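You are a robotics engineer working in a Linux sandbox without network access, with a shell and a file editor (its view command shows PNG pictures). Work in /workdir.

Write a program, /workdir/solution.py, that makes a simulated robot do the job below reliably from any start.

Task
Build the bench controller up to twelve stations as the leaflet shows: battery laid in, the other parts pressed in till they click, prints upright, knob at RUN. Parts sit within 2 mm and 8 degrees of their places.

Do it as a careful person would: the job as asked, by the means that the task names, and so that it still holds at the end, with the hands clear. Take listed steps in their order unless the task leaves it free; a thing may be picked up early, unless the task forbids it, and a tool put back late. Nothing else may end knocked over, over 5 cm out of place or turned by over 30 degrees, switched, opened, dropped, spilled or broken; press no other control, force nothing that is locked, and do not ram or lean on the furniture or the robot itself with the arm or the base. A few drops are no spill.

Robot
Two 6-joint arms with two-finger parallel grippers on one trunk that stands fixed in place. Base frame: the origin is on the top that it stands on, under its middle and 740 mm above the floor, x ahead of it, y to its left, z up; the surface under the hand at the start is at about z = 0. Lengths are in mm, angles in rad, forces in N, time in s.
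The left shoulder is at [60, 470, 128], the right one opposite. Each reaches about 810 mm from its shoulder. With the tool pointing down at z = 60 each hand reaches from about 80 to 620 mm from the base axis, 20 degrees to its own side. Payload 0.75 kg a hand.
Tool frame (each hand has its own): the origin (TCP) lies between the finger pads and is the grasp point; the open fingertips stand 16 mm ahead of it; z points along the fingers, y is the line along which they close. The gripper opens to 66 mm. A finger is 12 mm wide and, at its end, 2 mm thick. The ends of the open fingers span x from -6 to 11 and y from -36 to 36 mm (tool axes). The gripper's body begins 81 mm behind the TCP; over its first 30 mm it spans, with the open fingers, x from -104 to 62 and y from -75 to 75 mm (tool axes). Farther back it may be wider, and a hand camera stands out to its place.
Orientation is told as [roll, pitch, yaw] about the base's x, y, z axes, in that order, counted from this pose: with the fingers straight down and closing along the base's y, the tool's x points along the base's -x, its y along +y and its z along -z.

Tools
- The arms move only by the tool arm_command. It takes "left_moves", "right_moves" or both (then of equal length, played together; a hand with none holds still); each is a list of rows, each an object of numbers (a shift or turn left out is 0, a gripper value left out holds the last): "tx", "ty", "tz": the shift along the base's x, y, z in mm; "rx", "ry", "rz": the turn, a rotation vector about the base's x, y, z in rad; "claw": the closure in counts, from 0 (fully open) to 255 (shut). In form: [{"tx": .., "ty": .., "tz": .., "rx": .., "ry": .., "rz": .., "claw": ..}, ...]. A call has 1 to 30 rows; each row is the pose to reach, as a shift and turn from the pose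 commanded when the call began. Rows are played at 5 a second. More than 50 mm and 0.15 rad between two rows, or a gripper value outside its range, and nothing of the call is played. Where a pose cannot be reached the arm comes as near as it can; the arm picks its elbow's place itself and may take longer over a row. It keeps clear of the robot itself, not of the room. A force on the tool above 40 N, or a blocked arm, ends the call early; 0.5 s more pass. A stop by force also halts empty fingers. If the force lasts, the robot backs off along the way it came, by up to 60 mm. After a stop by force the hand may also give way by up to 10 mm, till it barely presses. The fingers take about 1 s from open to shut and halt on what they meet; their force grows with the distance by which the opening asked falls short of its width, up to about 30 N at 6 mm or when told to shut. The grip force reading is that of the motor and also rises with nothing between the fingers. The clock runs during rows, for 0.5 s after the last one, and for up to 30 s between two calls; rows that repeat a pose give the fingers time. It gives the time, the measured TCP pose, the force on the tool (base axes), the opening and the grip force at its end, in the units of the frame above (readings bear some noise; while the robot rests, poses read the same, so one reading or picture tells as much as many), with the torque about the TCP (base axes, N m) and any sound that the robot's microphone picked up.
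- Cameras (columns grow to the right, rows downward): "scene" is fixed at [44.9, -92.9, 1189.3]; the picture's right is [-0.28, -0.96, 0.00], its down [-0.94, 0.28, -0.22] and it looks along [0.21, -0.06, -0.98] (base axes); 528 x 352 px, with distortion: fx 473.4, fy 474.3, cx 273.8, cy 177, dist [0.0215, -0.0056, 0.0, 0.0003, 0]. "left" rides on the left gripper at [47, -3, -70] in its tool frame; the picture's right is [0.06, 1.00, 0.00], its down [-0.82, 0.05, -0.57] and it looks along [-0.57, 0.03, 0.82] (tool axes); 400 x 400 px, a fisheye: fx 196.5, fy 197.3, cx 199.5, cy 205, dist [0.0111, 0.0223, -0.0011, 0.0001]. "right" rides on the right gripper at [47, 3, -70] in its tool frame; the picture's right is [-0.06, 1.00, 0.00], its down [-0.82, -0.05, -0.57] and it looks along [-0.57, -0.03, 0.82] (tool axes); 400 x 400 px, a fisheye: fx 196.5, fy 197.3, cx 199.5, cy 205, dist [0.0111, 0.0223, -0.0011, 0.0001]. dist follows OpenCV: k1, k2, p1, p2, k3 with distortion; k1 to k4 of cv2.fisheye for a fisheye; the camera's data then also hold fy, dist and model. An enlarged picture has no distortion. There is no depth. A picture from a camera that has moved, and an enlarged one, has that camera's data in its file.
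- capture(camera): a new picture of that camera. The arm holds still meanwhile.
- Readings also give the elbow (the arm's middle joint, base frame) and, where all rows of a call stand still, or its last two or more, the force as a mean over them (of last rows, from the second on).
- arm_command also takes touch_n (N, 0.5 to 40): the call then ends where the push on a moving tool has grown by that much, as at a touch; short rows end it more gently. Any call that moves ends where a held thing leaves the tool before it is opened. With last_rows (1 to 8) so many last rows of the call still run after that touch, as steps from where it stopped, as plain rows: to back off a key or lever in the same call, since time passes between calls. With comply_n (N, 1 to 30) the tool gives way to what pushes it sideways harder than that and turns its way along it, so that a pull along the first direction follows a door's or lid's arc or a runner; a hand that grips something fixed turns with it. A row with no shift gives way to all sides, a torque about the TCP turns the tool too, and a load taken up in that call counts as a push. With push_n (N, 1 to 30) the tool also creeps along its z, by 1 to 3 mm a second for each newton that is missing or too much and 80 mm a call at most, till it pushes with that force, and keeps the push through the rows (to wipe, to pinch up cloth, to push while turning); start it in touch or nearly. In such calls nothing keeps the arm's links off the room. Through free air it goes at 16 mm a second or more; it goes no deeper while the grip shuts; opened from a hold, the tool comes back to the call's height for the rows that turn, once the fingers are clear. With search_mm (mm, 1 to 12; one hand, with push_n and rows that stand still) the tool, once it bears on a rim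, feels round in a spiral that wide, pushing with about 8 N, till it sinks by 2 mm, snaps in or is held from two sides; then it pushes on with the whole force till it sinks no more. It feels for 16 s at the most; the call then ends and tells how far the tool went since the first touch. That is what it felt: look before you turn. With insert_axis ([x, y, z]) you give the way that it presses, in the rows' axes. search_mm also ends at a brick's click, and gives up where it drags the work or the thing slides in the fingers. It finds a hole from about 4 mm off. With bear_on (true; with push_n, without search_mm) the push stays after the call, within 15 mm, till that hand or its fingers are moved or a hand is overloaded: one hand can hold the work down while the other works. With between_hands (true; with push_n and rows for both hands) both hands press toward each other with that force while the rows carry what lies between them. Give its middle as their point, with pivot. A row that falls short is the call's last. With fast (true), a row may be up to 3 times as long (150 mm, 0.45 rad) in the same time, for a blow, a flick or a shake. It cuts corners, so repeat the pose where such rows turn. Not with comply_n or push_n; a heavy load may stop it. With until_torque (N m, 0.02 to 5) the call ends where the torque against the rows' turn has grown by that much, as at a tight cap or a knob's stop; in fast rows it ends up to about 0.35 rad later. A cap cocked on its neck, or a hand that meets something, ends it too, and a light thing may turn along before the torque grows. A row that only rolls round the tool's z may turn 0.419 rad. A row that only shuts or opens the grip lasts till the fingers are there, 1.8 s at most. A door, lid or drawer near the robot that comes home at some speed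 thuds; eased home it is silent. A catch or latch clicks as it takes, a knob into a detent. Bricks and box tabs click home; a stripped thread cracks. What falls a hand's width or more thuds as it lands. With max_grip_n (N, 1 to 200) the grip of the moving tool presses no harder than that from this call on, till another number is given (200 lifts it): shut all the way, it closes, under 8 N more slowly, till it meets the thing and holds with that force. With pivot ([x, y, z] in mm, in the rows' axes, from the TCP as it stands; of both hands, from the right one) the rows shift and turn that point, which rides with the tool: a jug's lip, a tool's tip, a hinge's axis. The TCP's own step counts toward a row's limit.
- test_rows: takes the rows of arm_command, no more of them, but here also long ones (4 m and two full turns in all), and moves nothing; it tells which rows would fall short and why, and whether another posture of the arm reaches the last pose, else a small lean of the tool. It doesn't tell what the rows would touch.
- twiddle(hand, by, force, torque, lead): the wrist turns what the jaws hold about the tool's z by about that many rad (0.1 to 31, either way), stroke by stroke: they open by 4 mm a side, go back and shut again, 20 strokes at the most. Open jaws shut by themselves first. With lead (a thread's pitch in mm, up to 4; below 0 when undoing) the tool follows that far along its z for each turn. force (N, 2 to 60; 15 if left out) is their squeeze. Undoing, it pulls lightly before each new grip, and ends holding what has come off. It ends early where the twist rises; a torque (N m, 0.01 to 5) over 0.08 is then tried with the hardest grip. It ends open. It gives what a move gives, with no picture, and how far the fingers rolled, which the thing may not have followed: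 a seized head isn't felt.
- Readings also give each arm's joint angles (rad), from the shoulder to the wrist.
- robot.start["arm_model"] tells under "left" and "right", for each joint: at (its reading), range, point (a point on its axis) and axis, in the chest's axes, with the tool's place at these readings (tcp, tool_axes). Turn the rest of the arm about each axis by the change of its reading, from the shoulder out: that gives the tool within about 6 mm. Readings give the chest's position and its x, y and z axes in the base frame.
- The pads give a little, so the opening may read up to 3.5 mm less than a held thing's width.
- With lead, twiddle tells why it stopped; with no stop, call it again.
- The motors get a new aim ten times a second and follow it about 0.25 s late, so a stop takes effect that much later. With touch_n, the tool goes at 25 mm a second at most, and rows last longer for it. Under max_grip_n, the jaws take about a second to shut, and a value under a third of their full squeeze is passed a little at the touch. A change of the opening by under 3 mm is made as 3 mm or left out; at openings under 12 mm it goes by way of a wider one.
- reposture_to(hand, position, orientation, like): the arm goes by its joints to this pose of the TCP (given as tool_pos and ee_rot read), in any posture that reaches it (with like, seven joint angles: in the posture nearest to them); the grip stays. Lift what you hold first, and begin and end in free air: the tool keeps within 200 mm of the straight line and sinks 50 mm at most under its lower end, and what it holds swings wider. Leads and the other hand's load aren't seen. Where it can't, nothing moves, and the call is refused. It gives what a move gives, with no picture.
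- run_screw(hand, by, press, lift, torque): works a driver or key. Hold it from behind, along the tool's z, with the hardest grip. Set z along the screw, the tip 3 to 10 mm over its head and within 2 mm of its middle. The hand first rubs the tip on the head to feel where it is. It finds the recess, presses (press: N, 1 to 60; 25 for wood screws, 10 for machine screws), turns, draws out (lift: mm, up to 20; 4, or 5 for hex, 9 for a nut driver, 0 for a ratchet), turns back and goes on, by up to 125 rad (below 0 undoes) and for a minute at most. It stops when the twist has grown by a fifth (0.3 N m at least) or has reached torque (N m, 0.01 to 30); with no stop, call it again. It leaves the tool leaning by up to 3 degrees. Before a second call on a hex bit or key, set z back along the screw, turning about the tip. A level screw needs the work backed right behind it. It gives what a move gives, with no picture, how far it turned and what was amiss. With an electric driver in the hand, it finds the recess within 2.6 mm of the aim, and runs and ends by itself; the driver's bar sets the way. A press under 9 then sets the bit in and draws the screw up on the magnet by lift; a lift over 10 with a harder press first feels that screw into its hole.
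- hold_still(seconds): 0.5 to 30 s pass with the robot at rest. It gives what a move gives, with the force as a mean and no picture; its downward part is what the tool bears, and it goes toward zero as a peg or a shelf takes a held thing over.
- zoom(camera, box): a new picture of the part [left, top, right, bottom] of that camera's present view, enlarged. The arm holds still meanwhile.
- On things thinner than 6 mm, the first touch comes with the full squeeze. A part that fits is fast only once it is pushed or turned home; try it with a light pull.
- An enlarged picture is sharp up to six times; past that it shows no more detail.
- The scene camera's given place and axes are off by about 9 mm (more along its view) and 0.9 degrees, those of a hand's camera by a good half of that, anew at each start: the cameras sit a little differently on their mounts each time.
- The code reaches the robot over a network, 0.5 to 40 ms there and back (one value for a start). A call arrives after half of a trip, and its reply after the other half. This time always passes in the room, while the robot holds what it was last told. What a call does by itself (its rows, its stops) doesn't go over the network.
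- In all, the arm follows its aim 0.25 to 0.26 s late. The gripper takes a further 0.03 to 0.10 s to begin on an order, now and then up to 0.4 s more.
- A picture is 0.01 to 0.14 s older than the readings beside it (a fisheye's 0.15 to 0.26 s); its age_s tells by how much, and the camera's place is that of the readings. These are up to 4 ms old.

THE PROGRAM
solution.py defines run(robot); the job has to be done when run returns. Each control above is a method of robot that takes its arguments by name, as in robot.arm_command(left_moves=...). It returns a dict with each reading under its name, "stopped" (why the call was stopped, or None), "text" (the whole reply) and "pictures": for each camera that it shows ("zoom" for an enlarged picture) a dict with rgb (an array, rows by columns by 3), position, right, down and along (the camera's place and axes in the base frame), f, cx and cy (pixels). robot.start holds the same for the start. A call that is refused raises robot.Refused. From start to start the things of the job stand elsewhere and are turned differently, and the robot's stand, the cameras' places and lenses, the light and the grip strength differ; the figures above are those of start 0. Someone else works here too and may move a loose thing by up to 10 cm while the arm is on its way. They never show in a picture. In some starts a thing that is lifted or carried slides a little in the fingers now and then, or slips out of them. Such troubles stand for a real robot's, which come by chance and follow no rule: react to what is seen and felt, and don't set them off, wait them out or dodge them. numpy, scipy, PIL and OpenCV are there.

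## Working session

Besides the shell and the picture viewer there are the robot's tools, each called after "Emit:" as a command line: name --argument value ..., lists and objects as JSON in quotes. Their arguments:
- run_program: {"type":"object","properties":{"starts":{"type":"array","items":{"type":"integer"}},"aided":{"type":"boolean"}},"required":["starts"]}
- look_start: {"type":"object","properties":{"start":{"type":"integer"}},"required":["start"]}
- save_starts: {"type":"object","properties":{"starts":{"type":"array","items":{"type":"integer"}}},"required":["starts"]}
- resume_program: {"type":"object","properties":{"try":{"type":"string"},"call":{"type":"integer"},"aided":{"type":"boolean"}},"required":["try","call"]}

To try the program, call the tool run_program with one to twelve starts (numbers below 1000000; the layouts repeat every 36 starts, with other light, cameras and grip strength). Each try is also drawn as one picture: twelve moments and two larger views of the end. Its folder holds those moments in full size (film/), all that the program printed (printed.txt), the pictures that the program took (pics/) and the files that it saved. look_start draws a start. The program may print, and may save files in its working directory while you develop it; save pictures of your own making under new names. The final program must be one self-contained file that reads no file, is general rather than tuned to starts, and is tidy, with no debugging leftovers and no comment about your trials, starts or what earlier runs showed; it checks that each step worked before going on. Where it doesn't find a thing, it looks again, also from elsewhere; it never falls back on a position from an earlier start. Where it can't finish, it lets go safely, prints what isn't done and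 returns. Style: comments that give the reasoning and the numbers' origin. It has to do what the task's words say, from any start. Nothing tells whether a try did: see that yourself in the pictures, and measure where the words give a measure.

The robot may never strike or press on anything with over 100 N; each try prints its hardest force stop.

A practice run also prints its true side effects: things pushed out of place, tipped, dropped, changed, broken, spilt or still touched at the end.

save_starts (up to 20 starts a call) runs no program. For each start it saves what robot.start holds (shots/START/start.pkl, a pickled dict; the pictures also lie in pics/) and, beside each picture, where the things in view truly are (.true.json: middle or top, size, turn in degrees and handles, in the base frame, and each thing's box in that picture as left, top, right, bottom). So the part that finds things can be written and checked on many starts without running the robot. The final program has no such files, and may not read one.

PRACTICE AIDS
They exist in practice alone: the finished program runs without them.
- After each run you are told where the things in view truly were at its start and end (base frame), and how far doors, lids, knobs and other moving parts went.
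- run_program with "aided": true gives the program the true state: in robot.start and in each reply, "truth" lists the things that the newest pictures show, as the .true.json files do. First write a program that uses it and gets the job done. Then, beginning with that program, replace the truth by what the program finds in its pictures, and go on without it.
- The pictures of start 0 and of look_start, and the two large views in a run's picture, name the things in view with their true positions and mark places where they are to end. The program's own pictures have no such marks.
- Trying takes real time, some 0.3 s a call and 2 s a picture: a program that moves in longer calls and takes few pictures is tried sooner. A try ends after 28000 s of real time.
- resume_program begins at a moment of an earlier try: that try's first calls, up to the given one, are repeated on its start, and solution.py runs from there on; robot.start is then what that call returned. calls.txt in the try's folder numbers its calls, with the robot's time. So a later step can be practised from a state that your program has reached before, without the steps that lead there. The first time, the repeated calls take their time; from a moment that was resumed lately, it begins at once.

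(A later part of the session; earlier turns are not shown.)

```bash
cd /workdir && cat src/34_findpart.py src/40_gripper.py src/45_room.py
```

```text
def likeness(rgb, bench, kind):
    """How like the kind's colour (0 to 1) each pixel is, in light or in shade."""
    colour = (rgb + 4) / bench
    brightness = np.linalg.norm(colour, axis=-1) / np.linalg.norm(kind.colour)
    hue_error = np.linalg.norm(unit(colour) - unit(kind.colour), axis=-1)
    # Glare pales a colour, so the stronger it is the more it may differ.
    allowed = 0.07 + 0.25 * np.linalg.norm(unit(kind.colour) - unit(LIGHTER))
    return np.clip(2.5 - 2 * hue_error / allowed, 0, 1) * np.clip((2.0 - brightness) / 0.5, 0, 1)


def evidence(fit):
    """How well a fit explains the picture, in mm of edge: found ones count, missing ones count against.

    An outline always shows, while a crease between like faces often doesn't. Bold prints count
    double, as they tell ways of lying apart that have the same outline.
    """
    if not fit.count:
        return -1.0
    edges = fit.edges
    length = 2 * np.linalg.norm(edges.half, axis=1) / edges.picture.scale_at(fit.T[:3, 3])
    return length @ np.select([edges.outline, edges.shape.bold[edges.index]],
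                              [fit.found - 0.35, 2 * fit.found - 0.5], fit.found - 0.15)


def rough_poses(picture, kind, foot, reach, blockers, most=12):
    """The likeliest ways that a part lies within reach (mm) of foot, by the edges' directions."""
    shape, scale = kind.shape, 24 / kind.shape.radius  # a turn of 10 degrees is then 4 px at most
    shift, centre = round(reach * scale), foot + EZ * shape.middle[2]
    # The picture is redrawn as if the camera looked straight at the place.
    half = 36 + shift
    along = centre - picture.camera[:3, 3]
    right = unit(np.cross(picture.camera[:3, 1], along))
    camera = pose(picture.camera[:3, 3], np.c_[right, np.cross(unit(along), right), unit(along)])
    f = scale * np.linalg.norm(along)
    u, v = np.meshgrid(*[(np.arange(2 * half + 1) - half) / f] * 2)
    blurred = cv2.GaussianBlur(picture.rgb, (0, 0), max(0.4 * picture.scale_at(centre) / scale, 0.3))
    rgb = sample(blurred, picture.pixels(apply(camera, np.dstack([u, v, np.ones_like(u)]))))
    small = Picture(dict(rgb=rgb, f=f, cx=half, cy=half), camera)
    gx, gy = cv2.Sobel(rgb, -1, 1, 0) / 8, cv2.Sobel(rgb, -1, 0, 1) / 8
    layers = []
    for angle in np.arange(12) * math.pi / 12:
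        across = ((gx * math.cos(angle) + gy * math.sin(angle)) ** 2).sum(2)
        lengthwise = (gx * gx + gy * gy).sum(2) - across
        layers.append(cv2.blur(across / (across + 8 * lengthwise + 40), (3, 3)))
    layers.append(likeness(rgb, picture.bench, kind))
    windows = np.lib.stride_tricks.sliding_window_view(np.array(layers), (2 * shift + 1,) * 2, (1, 2))

    def gather(layer, pixels, weights):
        x, y = np.clip(np.round(pixels).astype(int) - shift, 0, 72).T
        return np.tensordot(weights.astype(np.float32), windows[layer, y, x], 1)

    poses = []
    for rest in kind.rests:
        turns = []
        for yaw in np.arange(0, 10 if kind.is_round and abs(rest[2, 2]) > 0.9 else 360, 10) * DEG:
            T = pose(foot, turn(EZ * yaw)) @ rest
            edges = Edges(small, shape, T, blockers)
            length = np.linalg.norm(edges.half, axis=1)
            layer = np.round(np.arctan2(*edges.normal.T[::-1]) * 12 / math.pi).astype(int) % 12
            rim, out = edges.pixels[edges.outline], 1.5 * edges.normal[edges.outline]
            score = (gather(layer, edges.pixels, length) - 0.3 * length.sum()
                     + 0.5 * gather(12, rim - out, length[edges.outline])
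                     - 0.5 * gather(12, rim + out, length[edges.outline]))
            _, best, _, at = cv2.minMaxLoc(score)
            turns.append((best, pose(small.on_level(np.array(at) + 36.0, centre[2]) - centre) @ T))
        poses += [t for i, t in enumerate(turns)
                  if t[0] >= max(turns[i - 1][0], turns[(i + 1) % len(turns)][0])]
    return [T for _, T in sorted(poses, key=lambda p: -p[0])[:most]]


def fit_lying(picture, kind, T, blockers, reach=2.5, slack=0.3):
    """Fits a part that rests on something level; slack (mm) is how well its height is known."""
    about_middle = pose(-apply(T, kind.shape.middle)) @ T
    hold = stiffness([10, 10, slack, 0.01 * slack, 0.01 * slack, 0.2], about_middle)
    return fit_edges(picture, kind.shape, T, hold, reach * picture.scale_at(T[:3, 3]), blockers)


def find_part(picture, kind, foot, reach, blockers=(), slack=0.3):
    """Fits of the ways that a part near foot may lie, the best first."""
    fits = [fit_lying(picture, kind, T, blockers, max(2, kind.shape.radius / 9), slack)
            for T in rough_poses(picture, kind, foot, reach, blockers)]
    return sorted(fits, key=evidence, reverse=True)


def shows(fit, kind):
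    """Whether a fit is of a real part: its outline is there, with the part's colour inside."""
    if evidence(fit) < 20 or fit.edges.outline.sum() < 8:
        return False
    edges, picture = fit.edges, fit.edges.picture
    inside = picture.pixels(apply(fit.T, edges.points)) - 1.5 * picture.scale_at(fit.T[:3, 3]) * edges.normal
    colours = sample(picture.rgb, inside[None, edges.outline])
    if kind is WHITE_BLOCK and np.median(colours / picture.bench) < 0.42:  # black has the same hue
        return False
    return fit.found[edges.outline].mean() > 0.5 and likeness(colours, picture.bench, kind).mean() > 0.3


def spots(view, seen, bench, kind):
    """Rows and columns where a top view (2 mm a pixel) may show a part, the likeliest first."""
    if kind is KNOB:  # it is as black as a module, and told from one in the close picture
        return []
    if kind is WHITE_BLOCK:  # it has the bench's colour, but the bench has no fine detail
        grey = view.mean(2) / bench.mean()
        like = np.minimum(np.abs(cv2.GaussianBlur(grey, (0, 0), 0.8) - cv2.GaussianBlur(grey, (0, 0), 2)) * 40, 1)
    else:
        like = likeness(view, bench, kind)
    like, size = (like * seen).astype(np.float32), kind.shape.radius / 2
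    score = cv2.GaussianBlur(like, (0, 0), 0.3 * size) - cv2.GaussianBlur(like, (0, 0), 1.3 * size)
    peaks = np.argwhere((score == ndimage.maximum_filter(score, round(2 * size))) & (score > 0.3))
    return sorted(map(tuple, peaks), key=lambda peak: -score[peak])[:2 if kind is WHITE_BLOCK else 8]


# ---------------------------------------------------------------------------------------------
# The gripper. Here its frame has the origin midway between the fingertips, 16 mm ahead of the
# TCP, since the fingers toe in and grip with their ends.
# ---------------------------------------------------------------------------------------------

TIP_AHEAD = 16.0
FULL_OPENING = 66.0
DOWN = np.diag([-1.0, 1.0, -1.0])  # the tool's axes at roll, pitch and yaw 0


def finger_solids(opening, length=60.0):
    """The two wedges, as fitted to their outlines in the hand cameras."""
    def ring(side, back):
        near, far = 5.1 + 0.215 * back, -5.1 - 0.337 * back
        inner, outer = opening / 2 + 0.08 + 0.096 * back, opening / 2 + 1.5 + 0.437 * back
        return level(rect((near + far) / 2, side * (inner + outer) / 2, near - far, outer - inner), -back)
    return [Solid(ring(side, length), ring(side, 0)) for side in (-1, 1)]


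def find_fingers(picture, opening):
    """The gripper's pose in a picture whose camera pose is given in the gripper's own frame."""
    shape = Shape(finger_solids(opening, 36), spacing=1.5)
    shape.sharp[:] = False  # black on black: only the outlines show, and not those of the cut ends
    shape.contrast[:] = unit(DARKER)
    shape.tag = np.where(shape.axis[:, 2] < -35, 'cut', '')
    hold = stiffness([4, 4, 4, 0.006, 0.006, 0.006], inv(picture.camera))  # the mount's stated errors
    fits = [fit_edges(picture, shape, pose(shift), hold, 24, covered=['cut'], prior=np.eye(4))
            for shift in [(0, 0, 0), (6, 0, 0), (-6, 0, 0), (0, 6, 0), (0, -6, 0)]]
    return max(fits, key=lambda fit: fit.support)


# ---------------------------------------------------------------------------------------------
# Keeping clear: the hand is a cloud of points and all else is boxes.
# ---------------------------------------------------------------------------------------------

def box_points(low, high, spacing):
    """A grid of points on a box's faces."""
    axes = [np.linspace(a, b, math.ceil((b - a) / spacing) + 1) for a, b in zip(low, high)]
    grid = np.array(list(itertools.product(*axes)))
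    return grid[((grid == low) | (grid == high)).any(1)]


# The gripper's body within its stated bounds, as the other hand's camera shows it: the rail, the
# camera, the bracket opposite, and the motors up to the wrist.
BODY_POINTS = np.vstack([box_points(low, high, 26) for low, high in [
    ((-26, -75, -123), (24, 75, -97)), ((35, -18, -108), (59, 18, -86)),
    ((-107, -44, -152), (-55, 44, -110)), ((-45, -38, -250), (33, 38, -150))]])
# One shut finger's four long edges; it tapers over its last 54 mm, and its carriage is 58 mm wide.
FINGER_POINTS = np.array([
    (x, y, -back) for back in (0, 3, 6, 10, 14, 19, 25, 32, 42, 54, 68, 84)
    for x in np.array([-1, 0, 1]) * min(5.1 + 0.337 * back, 29)
    for y in (0.096 * back, 1.5 + 0.437 * min(back, 54))])


def finger_points(opening):
    one = FINGER_POINTS + EY * opening / 2
    return np.vstack([one, one * [1, -1, 1]])


def box(T, corners, padding=0.0):
    """An obstacle: the box around corners that are given in the frame T, padded all round."""
    low, high = np.min(corners, 0), np.max(corners, 0)
    return inv(T @ pose((low + high) / 2)), (high - low) / 2, padding


class Room:
    """The obstacles at one moment; the bench itself is the plane z = 0."""

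    def __init__(self, boxes):
        self.frames, self.halves, self.paddings = map(np.array, zip(*boxes))

    def distances(self, points, which=slice(None)):
        frames = self.frames[which]
        out = np.abs(frames[:, :3, :3] @ points.T + frames[:, :3, 3:]) - self.halves[which, :, None]
        return (np.sqrt((np.maximum(out, 0) ** 2).sum(1)) + np.minimum(out.max(1), 0)
                - self.paddings[which, None])

    def clearance(self, points):
        """The least distance of the points from the boxes, told up to 30 mm."""
        middle = points.mean(0, keepdims=True)
        near = self.distances(middle)[:, 0] < np.linalg.norm(points - middle, axis=1).max() + 30
        return self.distances(points, near).min(initial=30)

    def hides(self, points, eye, grow=0.0):
        """Which points lie in or behind a box, grown by that much, as seen from the eye."""
        hidden = np.zeros(len(points), bool)
        for frame, half in zip(self.frames, self.halves + 0.85 * self.paddings[:, None] + grow):
            start = apply(frame, points)
            way = apply(frame, eye) - start + 1e-9
            a, b = (-half - start) / way, (half - start) / way
            hidden |= np.minimum(a, b).max(1, initial=0) < np.maximum(a, b).min(1, initial=1)
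        return hidden


def fixture_boxes(shoulders, scene_camera):
    """The arms' eight-sided feet and motors, and the mast that carries the scene camera."""
    mast, axis = pose(np.mean(shoulders, 0) * [1, 1, 0] - EX * 60), np.cross(EZ, unit(scene_camera - EZ * 100))
    boom = mast @ pose(EZ * 100, turn(unit(axis) * math.asin(np.linalg.norm(axis))))
    boxes = [box(mast, [EZ * -60, EZ * 45], 53), box(mast, [EZ * 0, EZ * 110], 45), box(boom, [EZ * 0, EZ * 600], 35)]
    for shoulder in shoulders:
        foot = shoulder * [1, 1, 0]
        boxes += [box(pose(foot, turn(EZ * k * 45 * DEG)), [(-103, -42, 0), (103, 42, 20)]) for k in range(4)]
        boxes.append(box(pose(foot), [(0, 0, 0), (0, 0, 90)], 80))
    return boxes


def housing_boxes(housing, leaflet):
    """The housing with its board and cover posts, and what stands behind it."""
    solids = [*HOUSING.screens, prism(rect(0, 0, *HOUSING_SIZE), 0, 52), prism(rect(34, -83, 208, 23), 0, 64),
              prism(rect(0, 0, 342, 240), 0, 15), prism(rect(88, 58, 6, 6), 0, 88)]
    solids += [prism(rect(x, y, 7, 7), 0, 80) for x in (-70, 138.5) for y in (-104, -1)]
    # Stock is kept in the bench's two back corners, so the hands stay out of these.
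    solids += [prism(rect(x, 400, 250, 200), 0, 110) for x in (-490, 490)]
    return ([box(housing, solid.corners) for solid in solids]
            + [box(housing @ leaflet, [(-212, 0, -150), (212, 310, 0)], 4)])
```

```bash
cd /workdir && cat src/50_arm.py src/55_calibration.py
```

```text
# ---------------------------------------------------------------------------------------------
# An arm. Its links and joint ranges are those of robot.start['arm_model']. The six joints are
# waist, shoulder, elbow, forearm roll, wrist pitch and tool roll.
# ---------------------------------------------------------------------------------------------

UPPER_ARM, FOREARM, HAND = np.array([59.55, 0, 300]), 300.0, 199.8
TCP_TO_GRIPPER = pose((3.1, 0, TIP_AHEAD))  # the fingers' ends span x from -6 to 11
# The ranges less room for corrections; the wrist also keeps off its singularity at pitch 0.
JOINTS_LOW = np.array([-2.2, -1.2, 0.36, -2.3, 0.2, -2.9])
JOINTS_HIGH = np.array([2.2, 1.16, 2.9, 2.3, 2.08, 2.9])
# Measured in small steps: friction holds a joint till its aim is this far ahead (the low end of
# what was seen, so that corrections don't overshoot), and gravity shifts that band by SAG.
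FRICTION_LAG = np.array([2, 11, 5, 2, 3, 3]) * 1e-3
SAG = np.array([0, 6, 3, 0, 8, 0]) * 1e-3
# N mm a rad, from how the torque read at each joint grows with its distance from its aim.
JOINT_STIFFNESS = np.array([43, 265, 227, 78, 50, 10]) * 1e3
PARKED = np.array([0, -0.5, 1.9, 0, 1.74, 0])  # the tool points down at about (280, +-470, 260)


class Setback(Exception):
    """A step did not go as planned; the work goes on from a new look."""


class Arm:
    def __init__(self, robot, side):
        self.robot, self.side, self.sign = robot, side, 1 if side == 'left' else -1
        self.shoulder = np.array([60.0, 470 * self.sign, 128])
        self.offsets, self.stand = np.zeros(6), np.eye(4)  # its errors, see Calibration
        self.heading = np.zeros(6)  # the way that each joint last went
        self.sounds, self.awkward = '', []  # what was heard, and postures in which a step failed
        self.part, self.grasp = None, None  # what it holds, and how
        self.read(robot.start)
        self.aim, self.swaying = self.q - SAG, False
        self.lens = robot.start['pictures'][side]
        self.stated_mount = inv(self.links(self.q)[0] @ TCP_TO_GRIPPER) @ stated_camera(self.lens)
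        self.mount, self.bench_colour = self.stated_mount, None

    def links(self, q):
        """The TCP's pose, and a point and the direction of each joint's axis."""
        upper = turn(EZ * q[0]) @ turn(EY * q[1])
        fore = upper @ turn(EY * q[2])
        rolled = fore @ turn(EZ * q[3])
        hand = rolled @ turn(EY * q[4]) @ turn(EZ * q[5])
        elbow = self.shoulder + upper @ UPPER_ARM
        wrist = elbow + fore[:, 2] * FOREARM
        return (pose(wrist + hand[:, 2] * HAND, hand),
                np.array([self.shoulder, self.shoulder, elbow, wrist, wrist, wrist]),
                np.array([EZ, upper[:, 1], upper[:, 1], fore[:, 2], rolled[:, 1], hand[:, 2]]))

    def jacobian(self, q, point):
        """Shift and turn (base axes) of a point that rides on the hand, for each joint."""
        _, points, axes = self.links(q)
        return np.c_[np.cross(axes, point - points), axes].T

    def gripper(self, q=None):
        """Where the gripper truly is at these joint readings, or now."""
        return self.stand @ self.links((self.q if q is None else q) + self.offsets)[0] @ TCP_TO_GRIPPER

    def solve(self, gripper, leeway=0.0):
        """The joint readings that put the gripper there, elbow up; None if it can't be reached."""
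        gripper = inv(self.stand) @ gripper
        R = gripper[:3, :3]
        x, y, z = gripper[:3, 3] - R @ (TCP_TO_GRIPPER[:3, 3] + EZ * HAND) - self.shoulder
        upper, span = math.hypot(*UPPER_ARM), math.hypot(x, y, z)
        if not 20 < span < upper + FOREARM:
            return None
        slope, waist = math.atan2(math.hypot(x, y), z), math.atan2(y, x)
        shoulder = (slope - math.acos((upper ** 2 + span ** 2 - FOREARM ** 2) / (2 * upper * span))
                    - math.atan2(UPPER_ARM[0], UPPER_ARM[2]))
        fore = slope + math.acos((FOREARM ** 2 + span ** 2 - upper ** 2) / (2 * FOREARM * span))
        M = (turn(EZ * waist) @ turn(EY * fore)).T @ R
        q = np.array([waist, shoulder, fore - shoulder, math.atan2(M[1, 2], M[0, 2]),
                      math.atan2(math.hypot(M[0, 2], M[1, 2]), M[2, 2]),
                      math.atan2(M[2, 1], -M[2, 0])]) - self.offsets
        return q if ((q > JOINTS_LOW - leeway) & (q < JOINTS_HIGH + leeway)).all() else None

    def refine(self, tcp):
        """The joints are read to 1 mrad only; this brings them in line with the finer TCP pose."""
        now = self.links(self.q)[0]
        weight = np.array([1, 1, 1, 200, 200, 200])
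        J = self.jacobian(self.q, now[:3, 3]) * weight[:, None]
        self.q = self.q + np.linalg.solve(J.T @ J + 400 * np.eye(6), J.T @ (gap(now, tcp) * weight))

    def read(self, reply):
        mirror = np.array([-self.sign, 1, 1, -self.sign, 1, -self.sign])
        self.q = np.array(reply[f'{self.side}_joint angles'])[[0, 1, 3, 4, 5, 6]] * mirror
        roll, pitch, yaw = reply[f'{self.side}_ee_rot']
        self.refine(pose(reply[f'{self.side}_tool_pos'],
                         turn(EZ * yaw) @ turn(EY * pitch) @ turn(EX * roll) @ DOWN))
        self.opening, self.reply = reply[f'{self.side}_grip_width'], reply
        self.sounds += reply.get('heard') or ''

    def play(self, aims, opening=None):
        """Sends joint aims as rows, 20 to a call so that a row's turn stays under half a turn."""
        for first in range(0, len(aims), 20):
            start, part = self.links(self.aim)[0], aims[first:first + 20]
            rows = [dict(zip(('tx', 'ty', 'tz', 'rx', 'ry', 'rz'), gap(start, self.links(q)[0]).tolist()))
                    for q in part]
            if opening is not None:
                rows[0]['claw'] = round(255 * (1 - min(max(opening / FULL_OPENING, 0), 1)))
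            try:
                self.read(self.robot.arm_command(**{f'{self.side}_moves': rows}))
            except self.robot.Refused as refusal:
                raise Setback(f'a move was refused: {refusal}') from refusal
            self.aim, self.swaying = part[-1], True
            if self.reply['stopped'] or 'out of reach' in self.reply['text']:
                self.aim, self.heading = self.q - SAG, np.zeros(6)
                return False
        return True

    def between(self, a, b, stride=44.0):
        """Evenly spaced joint values after a and up to b, within a row's 50 mm and 0.15 rad."""
        count = 1
        while True:
            qs = np.linspace(a, b, count + 1)
            poses = [self.links(q)[0] for q in qs]
            moves = np.linalg.norm(np.reshape(list(map(gap, poses, poses[1:])), (-1, 2, 3)), axis=2)
            excess = (moves / [stride, 0.14]).max()
            if excess <= 1:
                return list(qs[1:])
            count = math.ceil(count * excess)

    def move(self, path, stride=44.0, opening=None, trust=0.7):
        """Goes through free air by these joint readings, aiming ahead by what friction takes."""
        aims, last = [self.aim], self.q
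        for q in path:
            self.heading = np.where(np.abs(q - last) > 0.0015 + FRICTION_LAG / 8, np.sign(q - last), self.heading)
            aims += self.between(aims[-1], q - SAG + FRICTION_LAG * self.heading, stride)
            last = q
        if len(aims) > 2:  # the soft arm overshoots unless it eases in
            aims.insert(-1, 0.2 * aims[-2] + 0.8 * aims[-1])
        if not self.play(aims[1:], opening):
            if not self.reply['stopped']:
                self.awkward.append(last)
            raise Setback(f'the {self.side} arm fell short: {self.reply["stopped"] or "out of reach"}')
        # The robot doesn't tell its aim, so that is reckoned anew from where the arm came to rest.
        # Each aim errs by some 2 mrad by chance, which is why one move isn't trusted in full.
        self.aim = self.aim + trust * (self.q - last)

    def settle(self, gripper, within=(0.7, 1.5, 0.025), tries=8):
        """Corrects the gripper's pose till it is within so many mm across, mm in height and rad."""
        for _ in range(tries):
            miss = gap(self.gripper(), gripper)
            if (np.array([math.hypot(*miss[:2]), abs(miss[2]), np.linalg.norm(miss[3:])]) < within).all():
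                return True
            self.move([self.reach(gripper)], trust=0.6)
        return False

    def reach(self, gripper):
        q = self.solve(gripper, leeway=0.05)
        if q is None:
            raise Setback(f'out of the {self.side} arm\'s reach')
        return q

    def straight(self, gripper, stride=20.0, **options):
        """Moves the fingertips along a straight line."""
        start = self.gripper()
        way = gap(start, gripper)
        shares = np.linspace(0, 1, math.ceil(np.linalg.norm(way[:3]) / stride) + 1)[1:]
        self.move([self.reach(pose(start[:3, 3] + s * way[:3], turn(s * way[3:]) @ start[:3, :3]))
                   for s in shares], **options)

    def lifted(self, q, height):
        """Joint readings with the fingertips that much higher; at full stretch the hand leans out."""
        G = raised(self.gripper(q), height)
        outward = unit(np.cross(G[:3, 3] - self.shoulder, EZ))
        for lean in sorted(np.linspace(-0.6, 0.6, 121), key=abs):
            higher = self.solve(pose(G[:3, 3], turn(outward * lean) @ G[:3, :3]), leeway=0.05)
            if higher is not None and np.abs(higher - q).max() < 1.2:
                return higher
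        return q

    def glide(self, q, heights):
        """Moves the fingertips up or down, through these heights over their place at q."""
        self.move([self.lifted(q, height) for height in heights])

    def rise(self):
        self.glide(self.q, (4, 10, 19, 31, 45))

    def lean(self, rest, force):
        """Aims beyond `rest` by what each joint gives under that force, to push straight down."""
        tips = (self.links(self.q)[0] @ TCP_TO_GRIPPER)[:3, 3]
        return self.play(self.between(self.aim, rest - force * self.jacobian(self.q, tips)[2] / JOINT_STIFFNESS))

    def push(self):
        """How hard the hand bears down."""
        return self.reply[f'{self.side}_contact_force'][2]

    def reluctance(self, q):
        """A cost that steers away from postures in which a step has failed."""
        return sum(4 * max(0, 1 - np.linalg.norm((q - bad) * [4, 4, 4, 1, 1, 0.5])) for bad in self.awkward)

    def is_parked(self):
        return np.abs(self.q - PARKED)[:3].max() < 0.1

    def camera(self, q=None):
        return self.gripper(q) @ self.mount

    def set_fingers(self, opening):
        self.play([self.aim], opening)

    def look(self, point, radius):
        """An enlarged picture of the ball around a point; the lens is close to equidistant."""
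        ray = apply(inv(self.camera()), point)
        f, size = self.lens['f'], self.lens['rgb'].shape[0]
        centre = [self.lens['cx'], self.lens['cy']] + unit(ray[:2]) * f * math.acos(unit(ray)[2])
        half = np.clip(f * math.atan2(radius, np.linalg.norm(ray)), size / 12, size / 4)
        centre = np.clip(centre, half + 20, size - half - 20)
        return self.zoom([*(centre - half), *(centre + half)])

    def zoom(self, box):
        if self.swaying:  # a picture is up to 0.26 s older than the readings that go with it
            self.read(self.robot.hold_still(seconds=0.5))
            self.swaying = False
        data = self.robot.zoom(camera=self.side, box=[float(v) for v in box])['pictures']['zoom']
        self.refine(stated_camera(data) @ inv(TCP_TO_GRIPPER @ self.stated_mount))
        return Picture(data, self.camera(), self.bench_colour)

    def look_wide(self):
        return self.zoom(np.array([0.08, 0.08, 0.92, 0.92]) * self.lens['rgb'].shape[0])

    def fingers(self):
        """The fingers as they stand in the camera's way."""
        return [(solid, self.gripper()) for solid in finger_solids(self.opening, 75)]

    def sees(self, q, points, room, margin):
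        """Which points its camera shows well at q with the fingers open, with so many mm to spare."""
        camera = self.camera(q)
        rays = unit(points - camera[:3, 3])
        # Enlarged pictures reach 52 degrees from the lens's axis, and flat views tell little.
        seen = (rays @ camera[:3, 2] > math.cos((46 - margin / 5) * DEG)) & (rays[:, 2] < -0.6)
        for solid in finger_solids(FULL_OPENING, 75):  # three times nearer, so a third of the margin
            seen[seen] = ~solid.hides(apply(inv(self.gripper(q)), points[seen]), self.mount[:3, 3], margin / 3)
        seen[seen] = ~room.hides(points[seen], camera[:3, 3], margin * 0.7)
        return seen

    def load_pose(self):
        return self.gripper() @ inv(self.grasp.T)


class Calibration:
    """Solves for both arms' joint offsets and camera mounts, and for the housing's place.

    The fingertips lie millimetres and degrees from where they are read, but a constant offset
    at each joint accounts for that to about 0.5 mm. Every sighting of the housing, which stands
    still, tells of the offsets, and every sighting of the fingers tells of the mount.
    """

    # Spreads of the unknowns. For each arm: the offsets, the wrist's being the larger, the
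    # mount's stated errors, and a shift and tilt of the whole arm.
    # Then the housing, which stands level on the bench.
    SPREADS = np.array(([0.012] * 3 + [0.04] * 3 + [5] * 3 + [0.008] * 3
                        + [5, 5, 1.5, 0.004, 0.004, 0.001]) * 2
                       + [30, 30, 0.3, 0.001, 0.001, 0.1])

    def __init__(self, arms, housing):
        self.arms, self.sightings, self.x = arms, [], np.zeros(42)
        self.first = self.housing = pose(housing[:3, 3] * [1, 1, 0], turn(EZ * rotvec(housing)[2]))

    def add(self, arm, picture, fit, of_fingers=False):
        seen = inv(picture.camera) @ fit.T
        # On top of the picture's own errors, the readings are good to 0.2 mm and 1 mrad.
        play = np.linalg.inv(stiffness([0.2] * 3 + [0.001] * 3, seen))
        covariance = 2 * np.linalg.inv(fit.information + 1e-3 * np.eye(6)) + play @ play.T
        if of_fingers:  # their shape is too roughly known to tell how the camera is turned
            covariance += np.diag([0, 0, 0, 0.01, 0.01, 0.01]) ** 2
        weight = np.linalg.inv(np.linalg.cholesky(covariance))
        self.sightings.append((arm, None if of_fingers else arm.q, seen, weight))
        for _ in range(10):
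            if self.improve() < 0.003:
                break

    def improve(self):
        """One Gauss-Newton step, in which sightings that disagree with the rest count less."""
        normal, pull = np.diag(self.SPREADS ** -2), -self.x / self.SPREADS ** 2
        for arm, q, seen, weight in self.sightings:
            J, at = np.zeros((6, 42)), 18 * self.arms.index(arm)
            J[:, at + 6:at + 12] = stiffness(np.ones(6), inv(seen))
            if q is None:
                miss = unstep(inv(arm.mount @ seen))
            else:
                T = arm.gripper(q) @ arm.mount @ seen
                miss = unstep(inv(T) @ self.housing)
                J[:, at:at + 6] = np.kron(np.eye(2), T[:3, :3].T) @ arm.jacobian(q + arm.offsets, T[:3, 3])
                J[:, at + 12:at + 18] = stiffness(np.ones(6), inv(T) @ pose(arm.shoulder))
                J[:, 36:] = -np.eye(6)
            J, miss = weight @ J, weight @ miss
            share = min(1, 4 / max(np.linalg.norm(miss), 1e-9))
            normal, pull = normal + share * J.T @ J, pull + share * J.T @ miss
        change = np.linalg.solve(normal, pull)
        self.x = self.x + change
        for arm, x in zip(self.arms, self.x[:36].reshape(2, 18)):
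            arm.offsets, arm.mount = x[:6], arm.stated_mount @ step(x[6:12])
            arm.stand = pose(arm.shoulder) @ step(x[12:]) @ pose(-arm.shoulder)
        self.housing = self.first @ step(self.x[36:])
        return np.abs(change / self.SPREADS).max()
```

```bash
cd /workdir && cat src/60_bench.py src/65_scout.py
```

```text
# ---------------------------------------------------------------------------------------------
# Getting about. One arm works at a time, while the other is parked.
# ---------------------------------------------------------------------------------------------

# Places of the housing to look at, from how far, and with what lean of the tool in degrees.
CALIBRATION_VIEWS = [(0, 0, 220, 0), (0, 0, 150, 25), (-60, -60, 100, 0), (40, 40, 110, 35),
                     (60, -60, 100, 20), (-80, 40, 120, 40), (0, -40, 90, 0), (0, 0, 130, 30)]


def effort(a, b):
    """Roughly the seconds that a move between two sets of joint values takes."""
    return np.linalg.norm((a - b) * [2.2, 2.2, 2, 1.4, 1.4, 1.4])


class Bench:
    """The two arms, what is known of the things around them, and moving and looking among these."""

    def __init__(self, robot):
        self.robot = robot
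        self.arms = [Arm(robot, 'left'), Arm(robot, 'right')]
        self.calibration, self.parts = None, []
        self.leaflet = pose(EY * 190, turn(EX * LEAFLET_SLOPE))  # taken as close till it is seen

    @property
    def housing(self):
        return self.calibration.housing

    def room(self, without=None):
        boxes = fixture_boxes([apply(arm.stand, arm.shoulder) for arm in self.arms],
                              np.array(self.robot.start['pictures']['scene']['position']))
        if self.calibration:
            boxes += housing_boxes(self.housing, self.leaflet)
        return Room(boxes + [box(place, solid.corners) for solid, place in self.part_solids(without)])

    def part_solids(self, without=None):
        return [(solid, part.T) for part in self.parts if part is not without for solid in part.kind.shape.solids]

    def blockers(self, arm, picture, point, radius, without=None):
        """What hides some of the ball around a point in the arm's picture."""
        solids = arm.fingers() + self.part_solids(without) + [(solid, self.housing) for solid in HOUSING.screens]
        return [(solid, place) for solid, place in solids
                if solid.hides(apply(inv(place), [point]), apply(inv(place), picture.camera[:3, 3]), radius)[0]]

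    @staticmethod
    def leeway(arm, q, room, hand):
        """How far the hand (points in the gripper's frame) and the forearm are from anything."""
        points, (_, joints, _) = apply(arm.gripper(q), hand), arm.links(q)
        forearm = room.distances(np.linspace(joints[2], joints[3], 8)).min() - 35
        return min(room.clearance(points), points[:, 2].min(), forearm)

    def route(self, arm, goal, room, hand):
        """The lowest of some ways to the goal that is clear; None if none is."""
        def ways():
            yield []
            for a, b in sorted(itertools.product((20, 70, 120, 180), repeat=2), key=sum):
                yield [arm.lifted(start, a), arm.lifted(goal, b)]
            yield [arm.lifted(start, 120), *[np.r_[q[0], PARKED[1:5], q[5]] for q in (start, goal)],
                   arm.lifted(goal, 120)]

        def margin(q):
            # The arm cuts corners by about a centimetre; the given ends may be nearer to things.
            tips = arm.gripper(q)[:3, 3]
            return min(22, *[free - 2 + 0.12 * np.linalg.norm(tips - end) for end, free in ends])

        start = arm.q
        ends = [(arm.gripper(q)[:3, 3], self.leeway(arm, q, room, hand)) for q in (start, goal)]
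        for way in ways():
            stops = [start, *way, goal]
            if all(self.leeway(arm, q, room, hand) > margin(q)
                   for a, b in zip(stops, stops[1:]) for q in arm.between(a, b, 25)):
                return stops[1:]
        return None

    def travel(self, arm, goal, opening=FULL_OPENING):
        """Goes to these joint readings with what it holds, or else with the fingers so far open."""
        for other in self.arms:
            if other is not arm and not other.is_parked():
                self.park(other)
        hand = [BODY_POINTS, finger_points(arm.opening if arm.part else opening)]
        if arm.part:
            hand.append(apply(inv(arm.grasp.T), arm.part.hull))
        way = self.route(arm, goal, self.room(arm.part), np.vstack(hand))
        if way is None:
            arm.awkward.append(goal)
            raise Setback(f'no clear way for the {arm.side} arm')
        arm.move(way, opening=None if arm.part else opening)

    def park(self, arm):
        goal = np.r_[PARKED[:5], np.clip(arm.q[5], -1.5, 1.5)]
        way = self.route(arm, goal, self.room(), np.vstack([BODY_POINTS, finger_points(arm.opening)]))
        arm.move(way or [arm.lifted(arm.q, 120), np.r_[arm.q[0], goal[1:]], goal])

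    def viewpoints(self, arm, point, distance, leans, without=None):
        """Joint readings at which the tool points at a place from that far and the camera sees it."""
        room, options = self.room(without), []
        hand = np.vstack([BODY_POINTS, finger_points(FULL_OPENING)])
        for lean, bearing, roll in itertools.product(leans, range(0, 360, 45), range(0, 360, 45)):
            if lean or not bearing:
                R = turn(turn(EZ * bearing * DEG) @ EX * lean * DEG) @ turn(EZ * roll * DEG) @ DOWN
                q = arm.solve(pose(point - R[:, 2] * distance, R))
                if q is not None:
                    options.append((effort(arm.q, q) + 0.02 * abs(lean - leans[0]) + 2 * arm.reluctance(q), q))
        for _, q in sorted(options, key=lambda option: option[0]):
            eye = arm.camera(q)[:3, 3]
            if (self.leeway(arm, q, room, hand) > 25
                    and not room.hides([point + unit(eye - point) * 22], eye, grow=6)[0]):
                yield q

    def overlook(self, arm, point, distance, places):
        """Goes to the viewpoint for a point from which most of these places show; False if none."""
        room = self.room()
        options = list(itertools.islice(self.viewpoints(arm, point, distance, (0, 20, 35, 50)), 30))
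        if options:
            self.travel(arm, max(options, key=lambda q: math.sqrt(arm.sees(q, places, room, 14).sum())
                                 - 0.5 * effort(arm.q, q)))
        return bool(options)

    def first_sight(self):
        """The housing's rough pose by the scene camera or, if an arm hides it there, by a hand's."""
        data = self.robot.capture(camera='scene')['pictures']['scene']
        fit = find_housing(Picture(data, stated_camera(data)))
        for height, arm in itertools.product((260, 200), self.arms):
            if fit.support < 0.33:  # a wrong fit finds a fifth of the edges at most
                across = turn(EX * -arm.sign * 30 * DEG) @ turn(EZ * -arm.sign * 90 * DEG) @ DOWN
                self.travel(arm, arm.reach(pose((330, 0.7 * height * arm.sign, height), across)))
                fit = find_housing(arm.look_wide(), arm.fingers())
                note('lookout', arm, fit.edges and fit.edges.picture, fit)
        if fit.support < 0.33:
            raise Setback('the housing was not found')
        return fit.T

    def sight_housing(self, arm, point, radius, reach):
        """Looks at the housing around a point and adds that to the calibration, if it shows well."""
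        picture, blockers = arm.look(point, radius), arm.fingers()
        hold, scale = stiffness([20] * 3 + [0.1] * 3), picture.scale_at(point)
        rough = fit_edges(picture, HOUSING_OUTLINE, self.housing, hold, reach * scale, blockers)
        fit = fit_edges(picture, HOUSING, rough.T, hold, 2.5 * scale, blockers)
        if fit.support < 0.6:
            fit = fit_edges(picture, HOUSING, find_housing(picture, blockers).T, hold, 3, blockers)
        note('housing', arm, picture, fit)
        if fit.support < 0.6 or fit.count < 120:
            return False
        self.calibration.add(arm, picture, fit)
        return True

    def sight_fingers(self, arm):
        picture = arm.zoom((100, 130, 300, 330))
        picture.camera = arm.mount
        arm.bench_colour = np.percentile(picture.rgb.reshape(-1, 3), 75, axis=0)
        fit = find_fingers(picture, arm.opening)
        note('fingers', arm, picture, fit)
        if fit.support > 0.8:
            self.calibration.add(arm, picture, fit, of_fingers=True)
        return fit.support > 0.8

    def calibrate_arm(self, arm):
        found = 0
        for x, roll in itertools.product((330, 430), (0, 1, 2, -1, -2)):  # till bare bench is behind them
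            if found < 2:
                self.travel(arm, arm.reach(pose((x, 470 * arm.sign, 110), turn(EZ * roll) @ DOWN)))
                found += self.sight_fingers(arm)
        postures = []
        for x, y, distance, lean in CALIBRATION_VIEWS * 2:
            point = apply(self.housing, (x, y, RIM_Z))
            options = list(itertools.islice(self.viewpoints(arm, point, distance, (lean, lean + 20)), 40))
            if options:  # the more the postures differ, the better the joints' errors are told apart
                self.travel(arm, max(options, key=lambda q: min([np.linalg.norm(q - p) for p in postures], default=0)
                                     - 0.2 * effort(arm.q, q)))
                if self.sight_housing(arm, point, 0.75 * (distance + 90), reach=30 if len(postures) < 2 else 8):
                    postures.append(arm.q)
            if len(postures) == len(CALIBRATION_VIEWS):
                break
        if len(postures) < 3:
            raise Setback(f'the {arm.side} camera does not show the housing well enough')

    def get_ready(self):
        """Calibrates both arms on the housing and finds the leaflet."""
        # The hand that is further over on its own side goes first, out of the other's way.
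        for arm in sorted(self.arms, key=lambda arm: -arm.sign * arm.gripper()[1, 3]):
            self.park(arm)
        self.calibration, views = Calibration(self.arms, self.first_sight()), []
        for arm in self.arms:
            self.calibrate_arm(arm)
            before_leaflet = apply(self.housing, box_points((-240, 170, 60), (240, 200, 100), 20))
            self.overlook(arm, before_leaflet.mean(0), 240, before_leaflet)
            views.append((arm.look_wide(), arm.fingers()))
            note('leaflet', arm, views[-1][0])
        self.leaflet = find_leaflet(views, self.housing)


# ---------------------------------------------------------------------------------------------
# Finding the loose parts with the hand cameras.
# ---------------------------------------------------------------------------------------------

class Lost(Setback):
    """A part has to be looked for, beginning at the point."""

    def __init__(self, text, point):
        super().__init__(text)
        self.point = point


class Part:
    """A part that has been seen; socket is where it has been fitted, if it has."""

    def __init__(self, kind, T):
        self.kind, self.socket = kind, None
        self.hull = box_points(kind.shape.corners.min(0), kind.shape.corners.max(0), 12)
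        self.put(T)

    def put(self, T):
        """It has just come to lie there, so earlier pictures of it no longer count."""
        self.T, self.guesses, self.views, self.lead = T, [T], [], 0.0

    @property
    def middle(self):
        return apply(self.T, self.kind.shape.middle)

    def same(self, A, B):
        """Whether two poses are one way of lying."""
        shape, columns = self.kind.shape, [2] if self.kind.is_round else [0, 1, 2]
        return (np.linalg.norm(apply(A, shape.middle) - apply(B, shape.middle)) < 5
                and np.abs(A[:3, columns] - B[:3, columns]).max() < 0.3)

    def weigh(self, picture, blockers, reach):
        """Takes the pose that best explains all its pictures; returns the fit in this new one.

        Several ways of lying can look alike from one side; lead is the best one's margin.
        """
        self.views = self.views[-3:] + [(picture, blockers)]
        found = find_part(picture, self.kind, self.middle * [1, 1, 0], reach, blockers)
        tried, ranking = [], []
        for T in [fit.T for fit in found[:5]] + self.guesses:
            if not any(self.same(T, other) for other in tried):
                tried.append(T)
                fits = [fit_lying(view, self.kind, T, hiding) for view, hiding in self.views]
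                ranking.append((sum(map(evidence, fits)), fits[-1]))
        ranking.sort(key=lambda entry: -entry[0])
        score, best = ranking[0]
        self.lead = score - max([s for s, fit in ranking if not self.same(fit.T, best.T)], default=0)
        self.T, self.guesses = best.T, [fit.T for _, fit in ranking[:5]]
        return best


class Scout:
    """Searches the bench for parts and keeps the bench's list of them up to date."""

    KINDS = [COVER, BATTERY, LINK, CAP, FUSE, GREEN_BLOCK, MODULE, KNOB, WHITE_BLOCK]

    def __init__(self, bench):
        self.bench = bench

    def missing(self):
        """The kinds of which fewer are known than the job takes."""
        return [kind for kind in self.KINDS if sum(part.kind is kind for part in self.bench.parts)
                < sum(socket.kind is kind for socket in JOB)]

    def in_range(self, points):
        """Which points are in reach on the bench, which is 1.4 m wide with the housing in its middle."""
        x, y, _ = apply(inv(self.bench.housing), points).T
        reach = np.min([np.linalg.norm(points - arm.shoulder, axis=1) for arm in self.bench.arms], 0)
        return (np.abs(x) < 650) & (y < 330) & (points[:, 0] > 0) & (reach < 720)

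    def arms_for(self, point):
        """The arms, the better placed first; changing arms takes time, so the one at work is favoured."""
        return sorted(self.bench.arms, key=lambda arm: np.linalg.norm(point - arm.shoulder) + 150 * arm.is_parked())

    def survey(self, distance, start, radius=math.inf):
        """Scans the bench around start from that far, till nothing is missing or all of it is seen."""
        bench = self.bench
        cells = level(np.array(list(itertools.product(range(10, 720, 25), range(-825, 826, 25)))), 10)
        cells = cells[self.in_range(cells) & (bench.room().distances(cells).min(0) > 12)
                      & (np.linalg.norm((cells - start)[:, :2], axis=1) < radius)]
        while len(cells) and self.missing():
            # Next comes the place with the most unseen bench around it, and not far to go.
            apart = np.linalg.norm(cells[:, None] - cells, axis=2)
            start = cells[np.argmax(np.sqrt((apart < 0.7 * distance).sum(1)) - np.linalg.norm(cells - start, axis=1) / 90)]
            try:
                nearby = cells[np.linalg.norm(cells - start, axis=1) < 1.5 * distance]
                arm = next((arm for arm in self.arms_for(start) if bench.overlook(arm, start, distance, nearby)), None)
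                unseen = self.sweep(arm, cells) if arm else cells
            except Setback as setback:
                print(f'Passing over a view: {setback}.')
                unseen = cells
            cells = unseen if len(unseen) < len(cells) else cells[np.linalg.norm(cells - start, axis=1) > 55]

    def sweep(self, arm, cells):
        """Scans all the cells that show from where the arm is; returns the others."""
        left = arm.sees(arm.q, cells, self.bench.room(), 14)
        unseen, radius = cells[~left], 0.55 * arm.camera()[2, 3]
        while left.any():
            todo = cells[left]
            point = todo[(np.linalg.norm(todo[:, None] - todo, axis=2) < radius).sum(1).argmax()]
            picture = self.scan(arm, point, radius)
            left &= ~picture.holds(picture.pixels(cells), 16) & (cells != point).any(1)
        return unseen

    def scan(self, arm, point, radius):
        """Takes a wide picture around a point, and a close one of each new spot of a part's colour."""
        picture = arm.look(point, radius)
        plane, count = pose((*point[:2], 10)), round(1.8 * radius)
        view, inside = top_view(picture, plane, (2 * count, 2 * count), 0.5)
        across = np.arange(count) * 2 + 1 - count
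        grid = apply(plane, np.dstack([*np.meshgrid(across, across), np.zeros((count, count))]))
        inside[inside] = self.in_range(grid[inside])

        def bare():
            seen = inside.copy()
            seen[inside] = arm.sees(arm.q, grid[inside], self.bench.room(), 5)
            return seen

        seen = bare()
        if seen.sum() > 2000:
            arm.bench_colour = picture.bench = np.percentile(view[seen], 70, axis=0)
        note('scan', arm, picture, point=point, radius=radius)
        for kind in self.KINDS:
            # Any part may have been moved here, but the white one has too many lookalikes to try them all.
            if kind is not WHITE_BLOCK or kind in self.missing():
                for spot in spots(view, seen, picture.bench, kind):
                    if seen[spot] and self.identify(arm, kind, grid[spot]):
                        seen = bare()
        return picture

    def identify(self, arm, kind, point):
        """Adds the part that lies at this point, if one of that colour does."""
        reach = 8 + 0.25 * kind.shape.radius
        radius = kind.shape.radius + reach
        picture = arm.look(point, radius + 10)
        blockers = self.bench.blockers(arm, picture, point, radius)
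        rivals = [Part(k, pose(point * [1, 1, 0]) @ k.rests[0]) for k in ([MODULE, KNOB] if kind is MODULE else [kind])]
        fit, part = max(((part.weigh(picture, blockers, reach), part) for part in rivals),
                        key=lambda entry: evidence(entry[0]))
        is_new = shows(fit, part.kind) and self.bench.room().clearance(part.middle[None]) > 3
        note('identify', arm, picture, fit, name=part.kind.name, point=point, ok=is_new, lead=part.lead, ev=evidence(fit))
        if is_new:
            self.bench.parts.append(part)
        return is_new

    def check(self, arm, part):
        """Looks at a known part from where the arm is; False if it doesn't show there."""
        point, radius = part.middle, part.kind.shape.radius + 8
        picture = arm.look(point, radius + 8)
        trial = copy.copy(part)
        fit = trial.weigh(picture, self.bench.blockers(arm, picture, point, radius, part), 6)
        note('check', arm, picture, fit, name=part.kind.name, point=point, ok=shows(fit, part.kind), lead=trial.lead, ev=evidence(fit))
        if not shows(fit, part.kind):
            return False
        vars(part).update(vars(trial))
        return True

    def examine(self, part):
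        """Looks at a part from as new a side as can be reached; it is lost if it doesn't show twice."""
        point = part.middle
        sides = [unit(view.camera[:3, 3] - point) for view, _ in part.views]

        def merit(arm, q):
            side = unit(arm.camera(q)[:3, 3] - point)
            return (min([np.linalg.norm(side - s) for s in sides] + [0.9]) - 2 * max(0.62 - side[2], 0)
                    - 0.1 * effort(arm.q, q) - arm.reluctance(q))

        misses = 0
        for arm, distance in itertools.product(self.arms_for(point), (55, 100, 160)):
            options = list(self.bench.viewpoints(arm, point, distance + part.kind.shape.radius, (0, 20, 40), part))
            if options and misses < 2:
                self.bench.travel(arm, max(options, key=lambda q: merit(arm, q)))
                if self.check(arm, part):
                    return
                sides.append(unit(arm.camera()[:3, 3] - point))
                misses += 1
        self.bench.parts.remove(part)
        raise Lost(f'the {part.kind.name} is not where it was', point)
```

```bash
cd /workdir && cat src/70_plan.py
```

```text
# ---------------------------------------------------------------------------------------------
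# Planning. A part that lies on its side, or beyond the reach of the arm that can fit it, is put
# down on a free spot and gripped anew. The cheapest chain of such carries is searched for.
# ---------------------------------------------------------------------------------------------

class Grasp:
    """A way to hold a part.

    T is the gripper's pose in the part's frame and width what it grips; the fingers need an
    opening of `span` to get round that.
    """

    def __init__(self, T, width, span, cost=0.0):
        self.T, self.width, self.span, self.cost = T, width, span, cost


def grasps(kind, steps=28, slants=((0, 0),), up=np.zeros(3)):
    """Each grip from all round (from above, if `up` is given), askew by each pair of slants.

    With 28 steps a part is stood up by leaning the hand 4/7 of a quarter turn toward its camera
    and then 3/7 toward its bulky side, which both just clear the bench.
    """
    for (point, axis, width, cost), sign, k in itertools.product(kind.grips, (1, -1), range(steps)):
        top = EZ - axis * axis[2]
        z = turn(axis * k * 2 * math.pi / steps) @ (-EZ if top.any() else EX)
        if up.any() and z @ up > -0.75:
            continue
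        # A leaning fingertip dips by its corner, so it is set that much higher.
        square = pose(point + top * 2.5 * math.hypot(*z[:2]), np.c_[np.cross(sign * axis, z), sign * axis, z])
        for skew, twist in slants:
            if width * math.sin(max(abs(skew), abs(twist))) > 11:  # a fingertip would miss its face
                continue
            T = square @ pose(R=turn(EZ * twist) @ turn(EX * skew))
            for span in width + np.array([0, 2, 4, 7]):
                fingers = apply(T, finger_points(span + 0.5))
                if not any(solid.contains(fingers).any() for solid in kind.shape.solids):
                    yield Grasp(T, width, span, cost + 40 * skew ** 2 + 20 * twist ** 2)
                    break


class Carry:
    """One arm takes a part and lets it go at the target pose; `fits` if that is in its socket."""

    def __init__(self, part, arm, grasp, target, fits=False, cost=0.0):
        self.part, self.arm, self.grasp, self.target, self.fits, self.cost = part, arm, grasp, target, fits, cost


class Planner:
    """Plans for one part, with all else standing as it does now."""

    REGRIP_COST = 3.0

    def __init__(self, bench, part):
        self.bench, self.part, self.room = bench, part, bench.room(part)
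        self.holds = list(itertools.product(bench.arms, grasps(part.kind)))

    def rate(self, arm, grasp, T, fitting=False, slack=0.0):
        """The cost of holding the part so at pose T (infinite if it can't be), and the opening to use.

        Plans are made with margins; slack = 1 gives these up, for a plan that is under way.
        """
        G = T @ grasp.T
        tilt = math.acos(np.clip(-G[2, 2], -1, 1))
        q = arm.solve(G, 0.04 * slack) if tilt < (45 if fitting else 60) * DEG else None
        if q is None or (fitting and arm.solve(raised(G, 25), 0.04 * slack) is None):
            return math.inf, None
        body = self.bench.leeway(arm, q, self.room, BODY_POINTS)
        if body < 4 - 3 * slack:
            return math.inf, None
        # A nearly stretched elbow or a nearly straight wrist makes the arm clumsy.
        cost = (grasp.cost + arm.reluctance(q) + (9 if fitting else 1) * tilt ** 2 + 10 * G[2, 1] ** 2
                + 0.1 * max(22 - body, 0) + (10 if fitting else 4) * max(0.8 - q[2], 0) + 6 * max(0.55 - q[4], 0)
                + 20 * max(0.1 - min(*(q - JOINTS_LOW), *(JOINTS_HIGH - q)), 0))
        options = [(math.inf, None)]
        for spare in (8, 5) if fitting else (18, 12, 7):
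            opening = max(grasp.span + spare, 15)  # under 12 mm the fingers would go by way of a wider one
            fingers = apply(G, finger_points(opening))
            free = min(self.room.clearance(fingers), fingers[:, 2].min())
            if free > 1 - 2 * slack:
                options.append((cost + 0.6 * max(4 - free, 0) + 8 / spare, opening))
        return min(options)

    def costs(self, poses, fitting=False):
        return np.reshape([self.rate(arm, grasp, T, fitting)[0] for T in poses for arm, grasp in self.holds],
                          (-1, len(self.holds)))

    def free_spots(self):
        """A few roomy places on the bench: within both arms' reach, and handy for each one."""
        cells = level(np.array(list(itertools.product(range(70, 520, 15), range(-690, 691, 15)))), 12)
        free = self.room.distances(cells).min(0) - self.part.kind.shape.radius
        usable = (free > 15) & (np.abs(apply(inv(self.bench.housing), cells)[:, 0]) < 560)
        cells, free = cells[usable] * [1, 1, 0], np.minimum(free[usable], 70)
        left, right = (np.linalg.norm(cells - arm.shoulder * [1, 1, 0], axis=1) for arm in self.bench.arms)
        spots = []
        for drawback, count, apart in ((np.maximum(left, right) * 0.5, 5, 50), (np.abs(left - 370) * 0.3, 2, 150),
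                                       (np.abs(right - 370) * 0.3, 2, 150)):
            merit = free - drawback - 0.02 * np.linalg.norm(cells - self.part.middle, axis=1)
            for _ in range(min(count, len(cells))):
                spots.append(cells[merit.argmax()])
                merit[np.linalg.norm(cells - spots[-1], axis=1) < apart] = -math.inf
        return spots

    def stages(self, rests):
        return [pose(spot, turn(EZ * yaw * DEG)) @ rest
                for spot in self.free_spots() for rest in rests for yaw in range(0, 360, 30)]

    def plan(self, socket):
        """The first carry on the cheapest way into the socket; None if there is no way."""
        kind, seat = self.part.kind, self.bench.housing @ socket.place
        seats = [seat @ pose(R=turn(EZ * yaw * DEG)) for yaw in range(0, 360 if kind.is_round else 1, 30)]
        take, fit = self.costs([self.part.T])[0], self.costs(seats, fitting=True)
        targets, put = seats, np.zeros((0, len(self.holds)))
        # More stopovers are weighed only while the best way so far is a poor one. A round part
        # would roll off if it were laid on its side.
        for rests, good_enough in (([], 5), (kind.rests[:1], 25), ([] if kind.is_round else kind.rests[1:], 0)):
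            stages = self.stages(rests)
            targets, put, onward = targets + stages, np.vstack([put, self.costs(stages)]), fit
            for _ in range(3):
                from_stage = (put + onward.min(0)).min(1, keepdims=True)
                onward = np.vstack([fit, put + self.REGRIP_COST + from_stage])
            total = take + onward
            if total.min() < good_enough:
                break
        if math.isinf(total.min()):
            return None
        target, hold = np.unravel_index(total.argmin(), total.shape)
        return Carry(self.part, *self.holds[hold], targets[target], target < len(seats), total.min())

    def stopover(self, arm, grasp):
        """Any good pose on the bench for the part as it is held; None if there is none."""
        kind = self.part.kind
        rests = [rest for rest in kind.rests[:1 if kind.is_round else None] if (rest @ grasp.T)[2, 2] < -0.5]
        cost, target = min([(self.rate(arm, grasp, T)[0], T) for T in self.stages(rests)] + [(1e9, None)],
                           key=lambda option: option[0])
        return target

    def fetch(self):
        """A carry out of a tight place, with the fingers askew if need be; None if there is none."""
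        slants = list(itertools.product(np.arange(-24, 25, 6) * DEG, np.arange(-24, 25, 12) * DEG))
        holds = itertools.product(self.bench.arms, grasps(self.part.kind, 90, slants, self.part.T[2, :3]))
        cost, arm, grasp = min([(self.rate(*hold, self.part.T)[0], *hold) for hold in holds] + [(1e9, None, None)],
                               key=lambda option: option[0])
        target = self.stopover(arm, grasp) if arm else None
        return None if target is None else Carry(self.part, arm, grasp, target, cost=cost)
```

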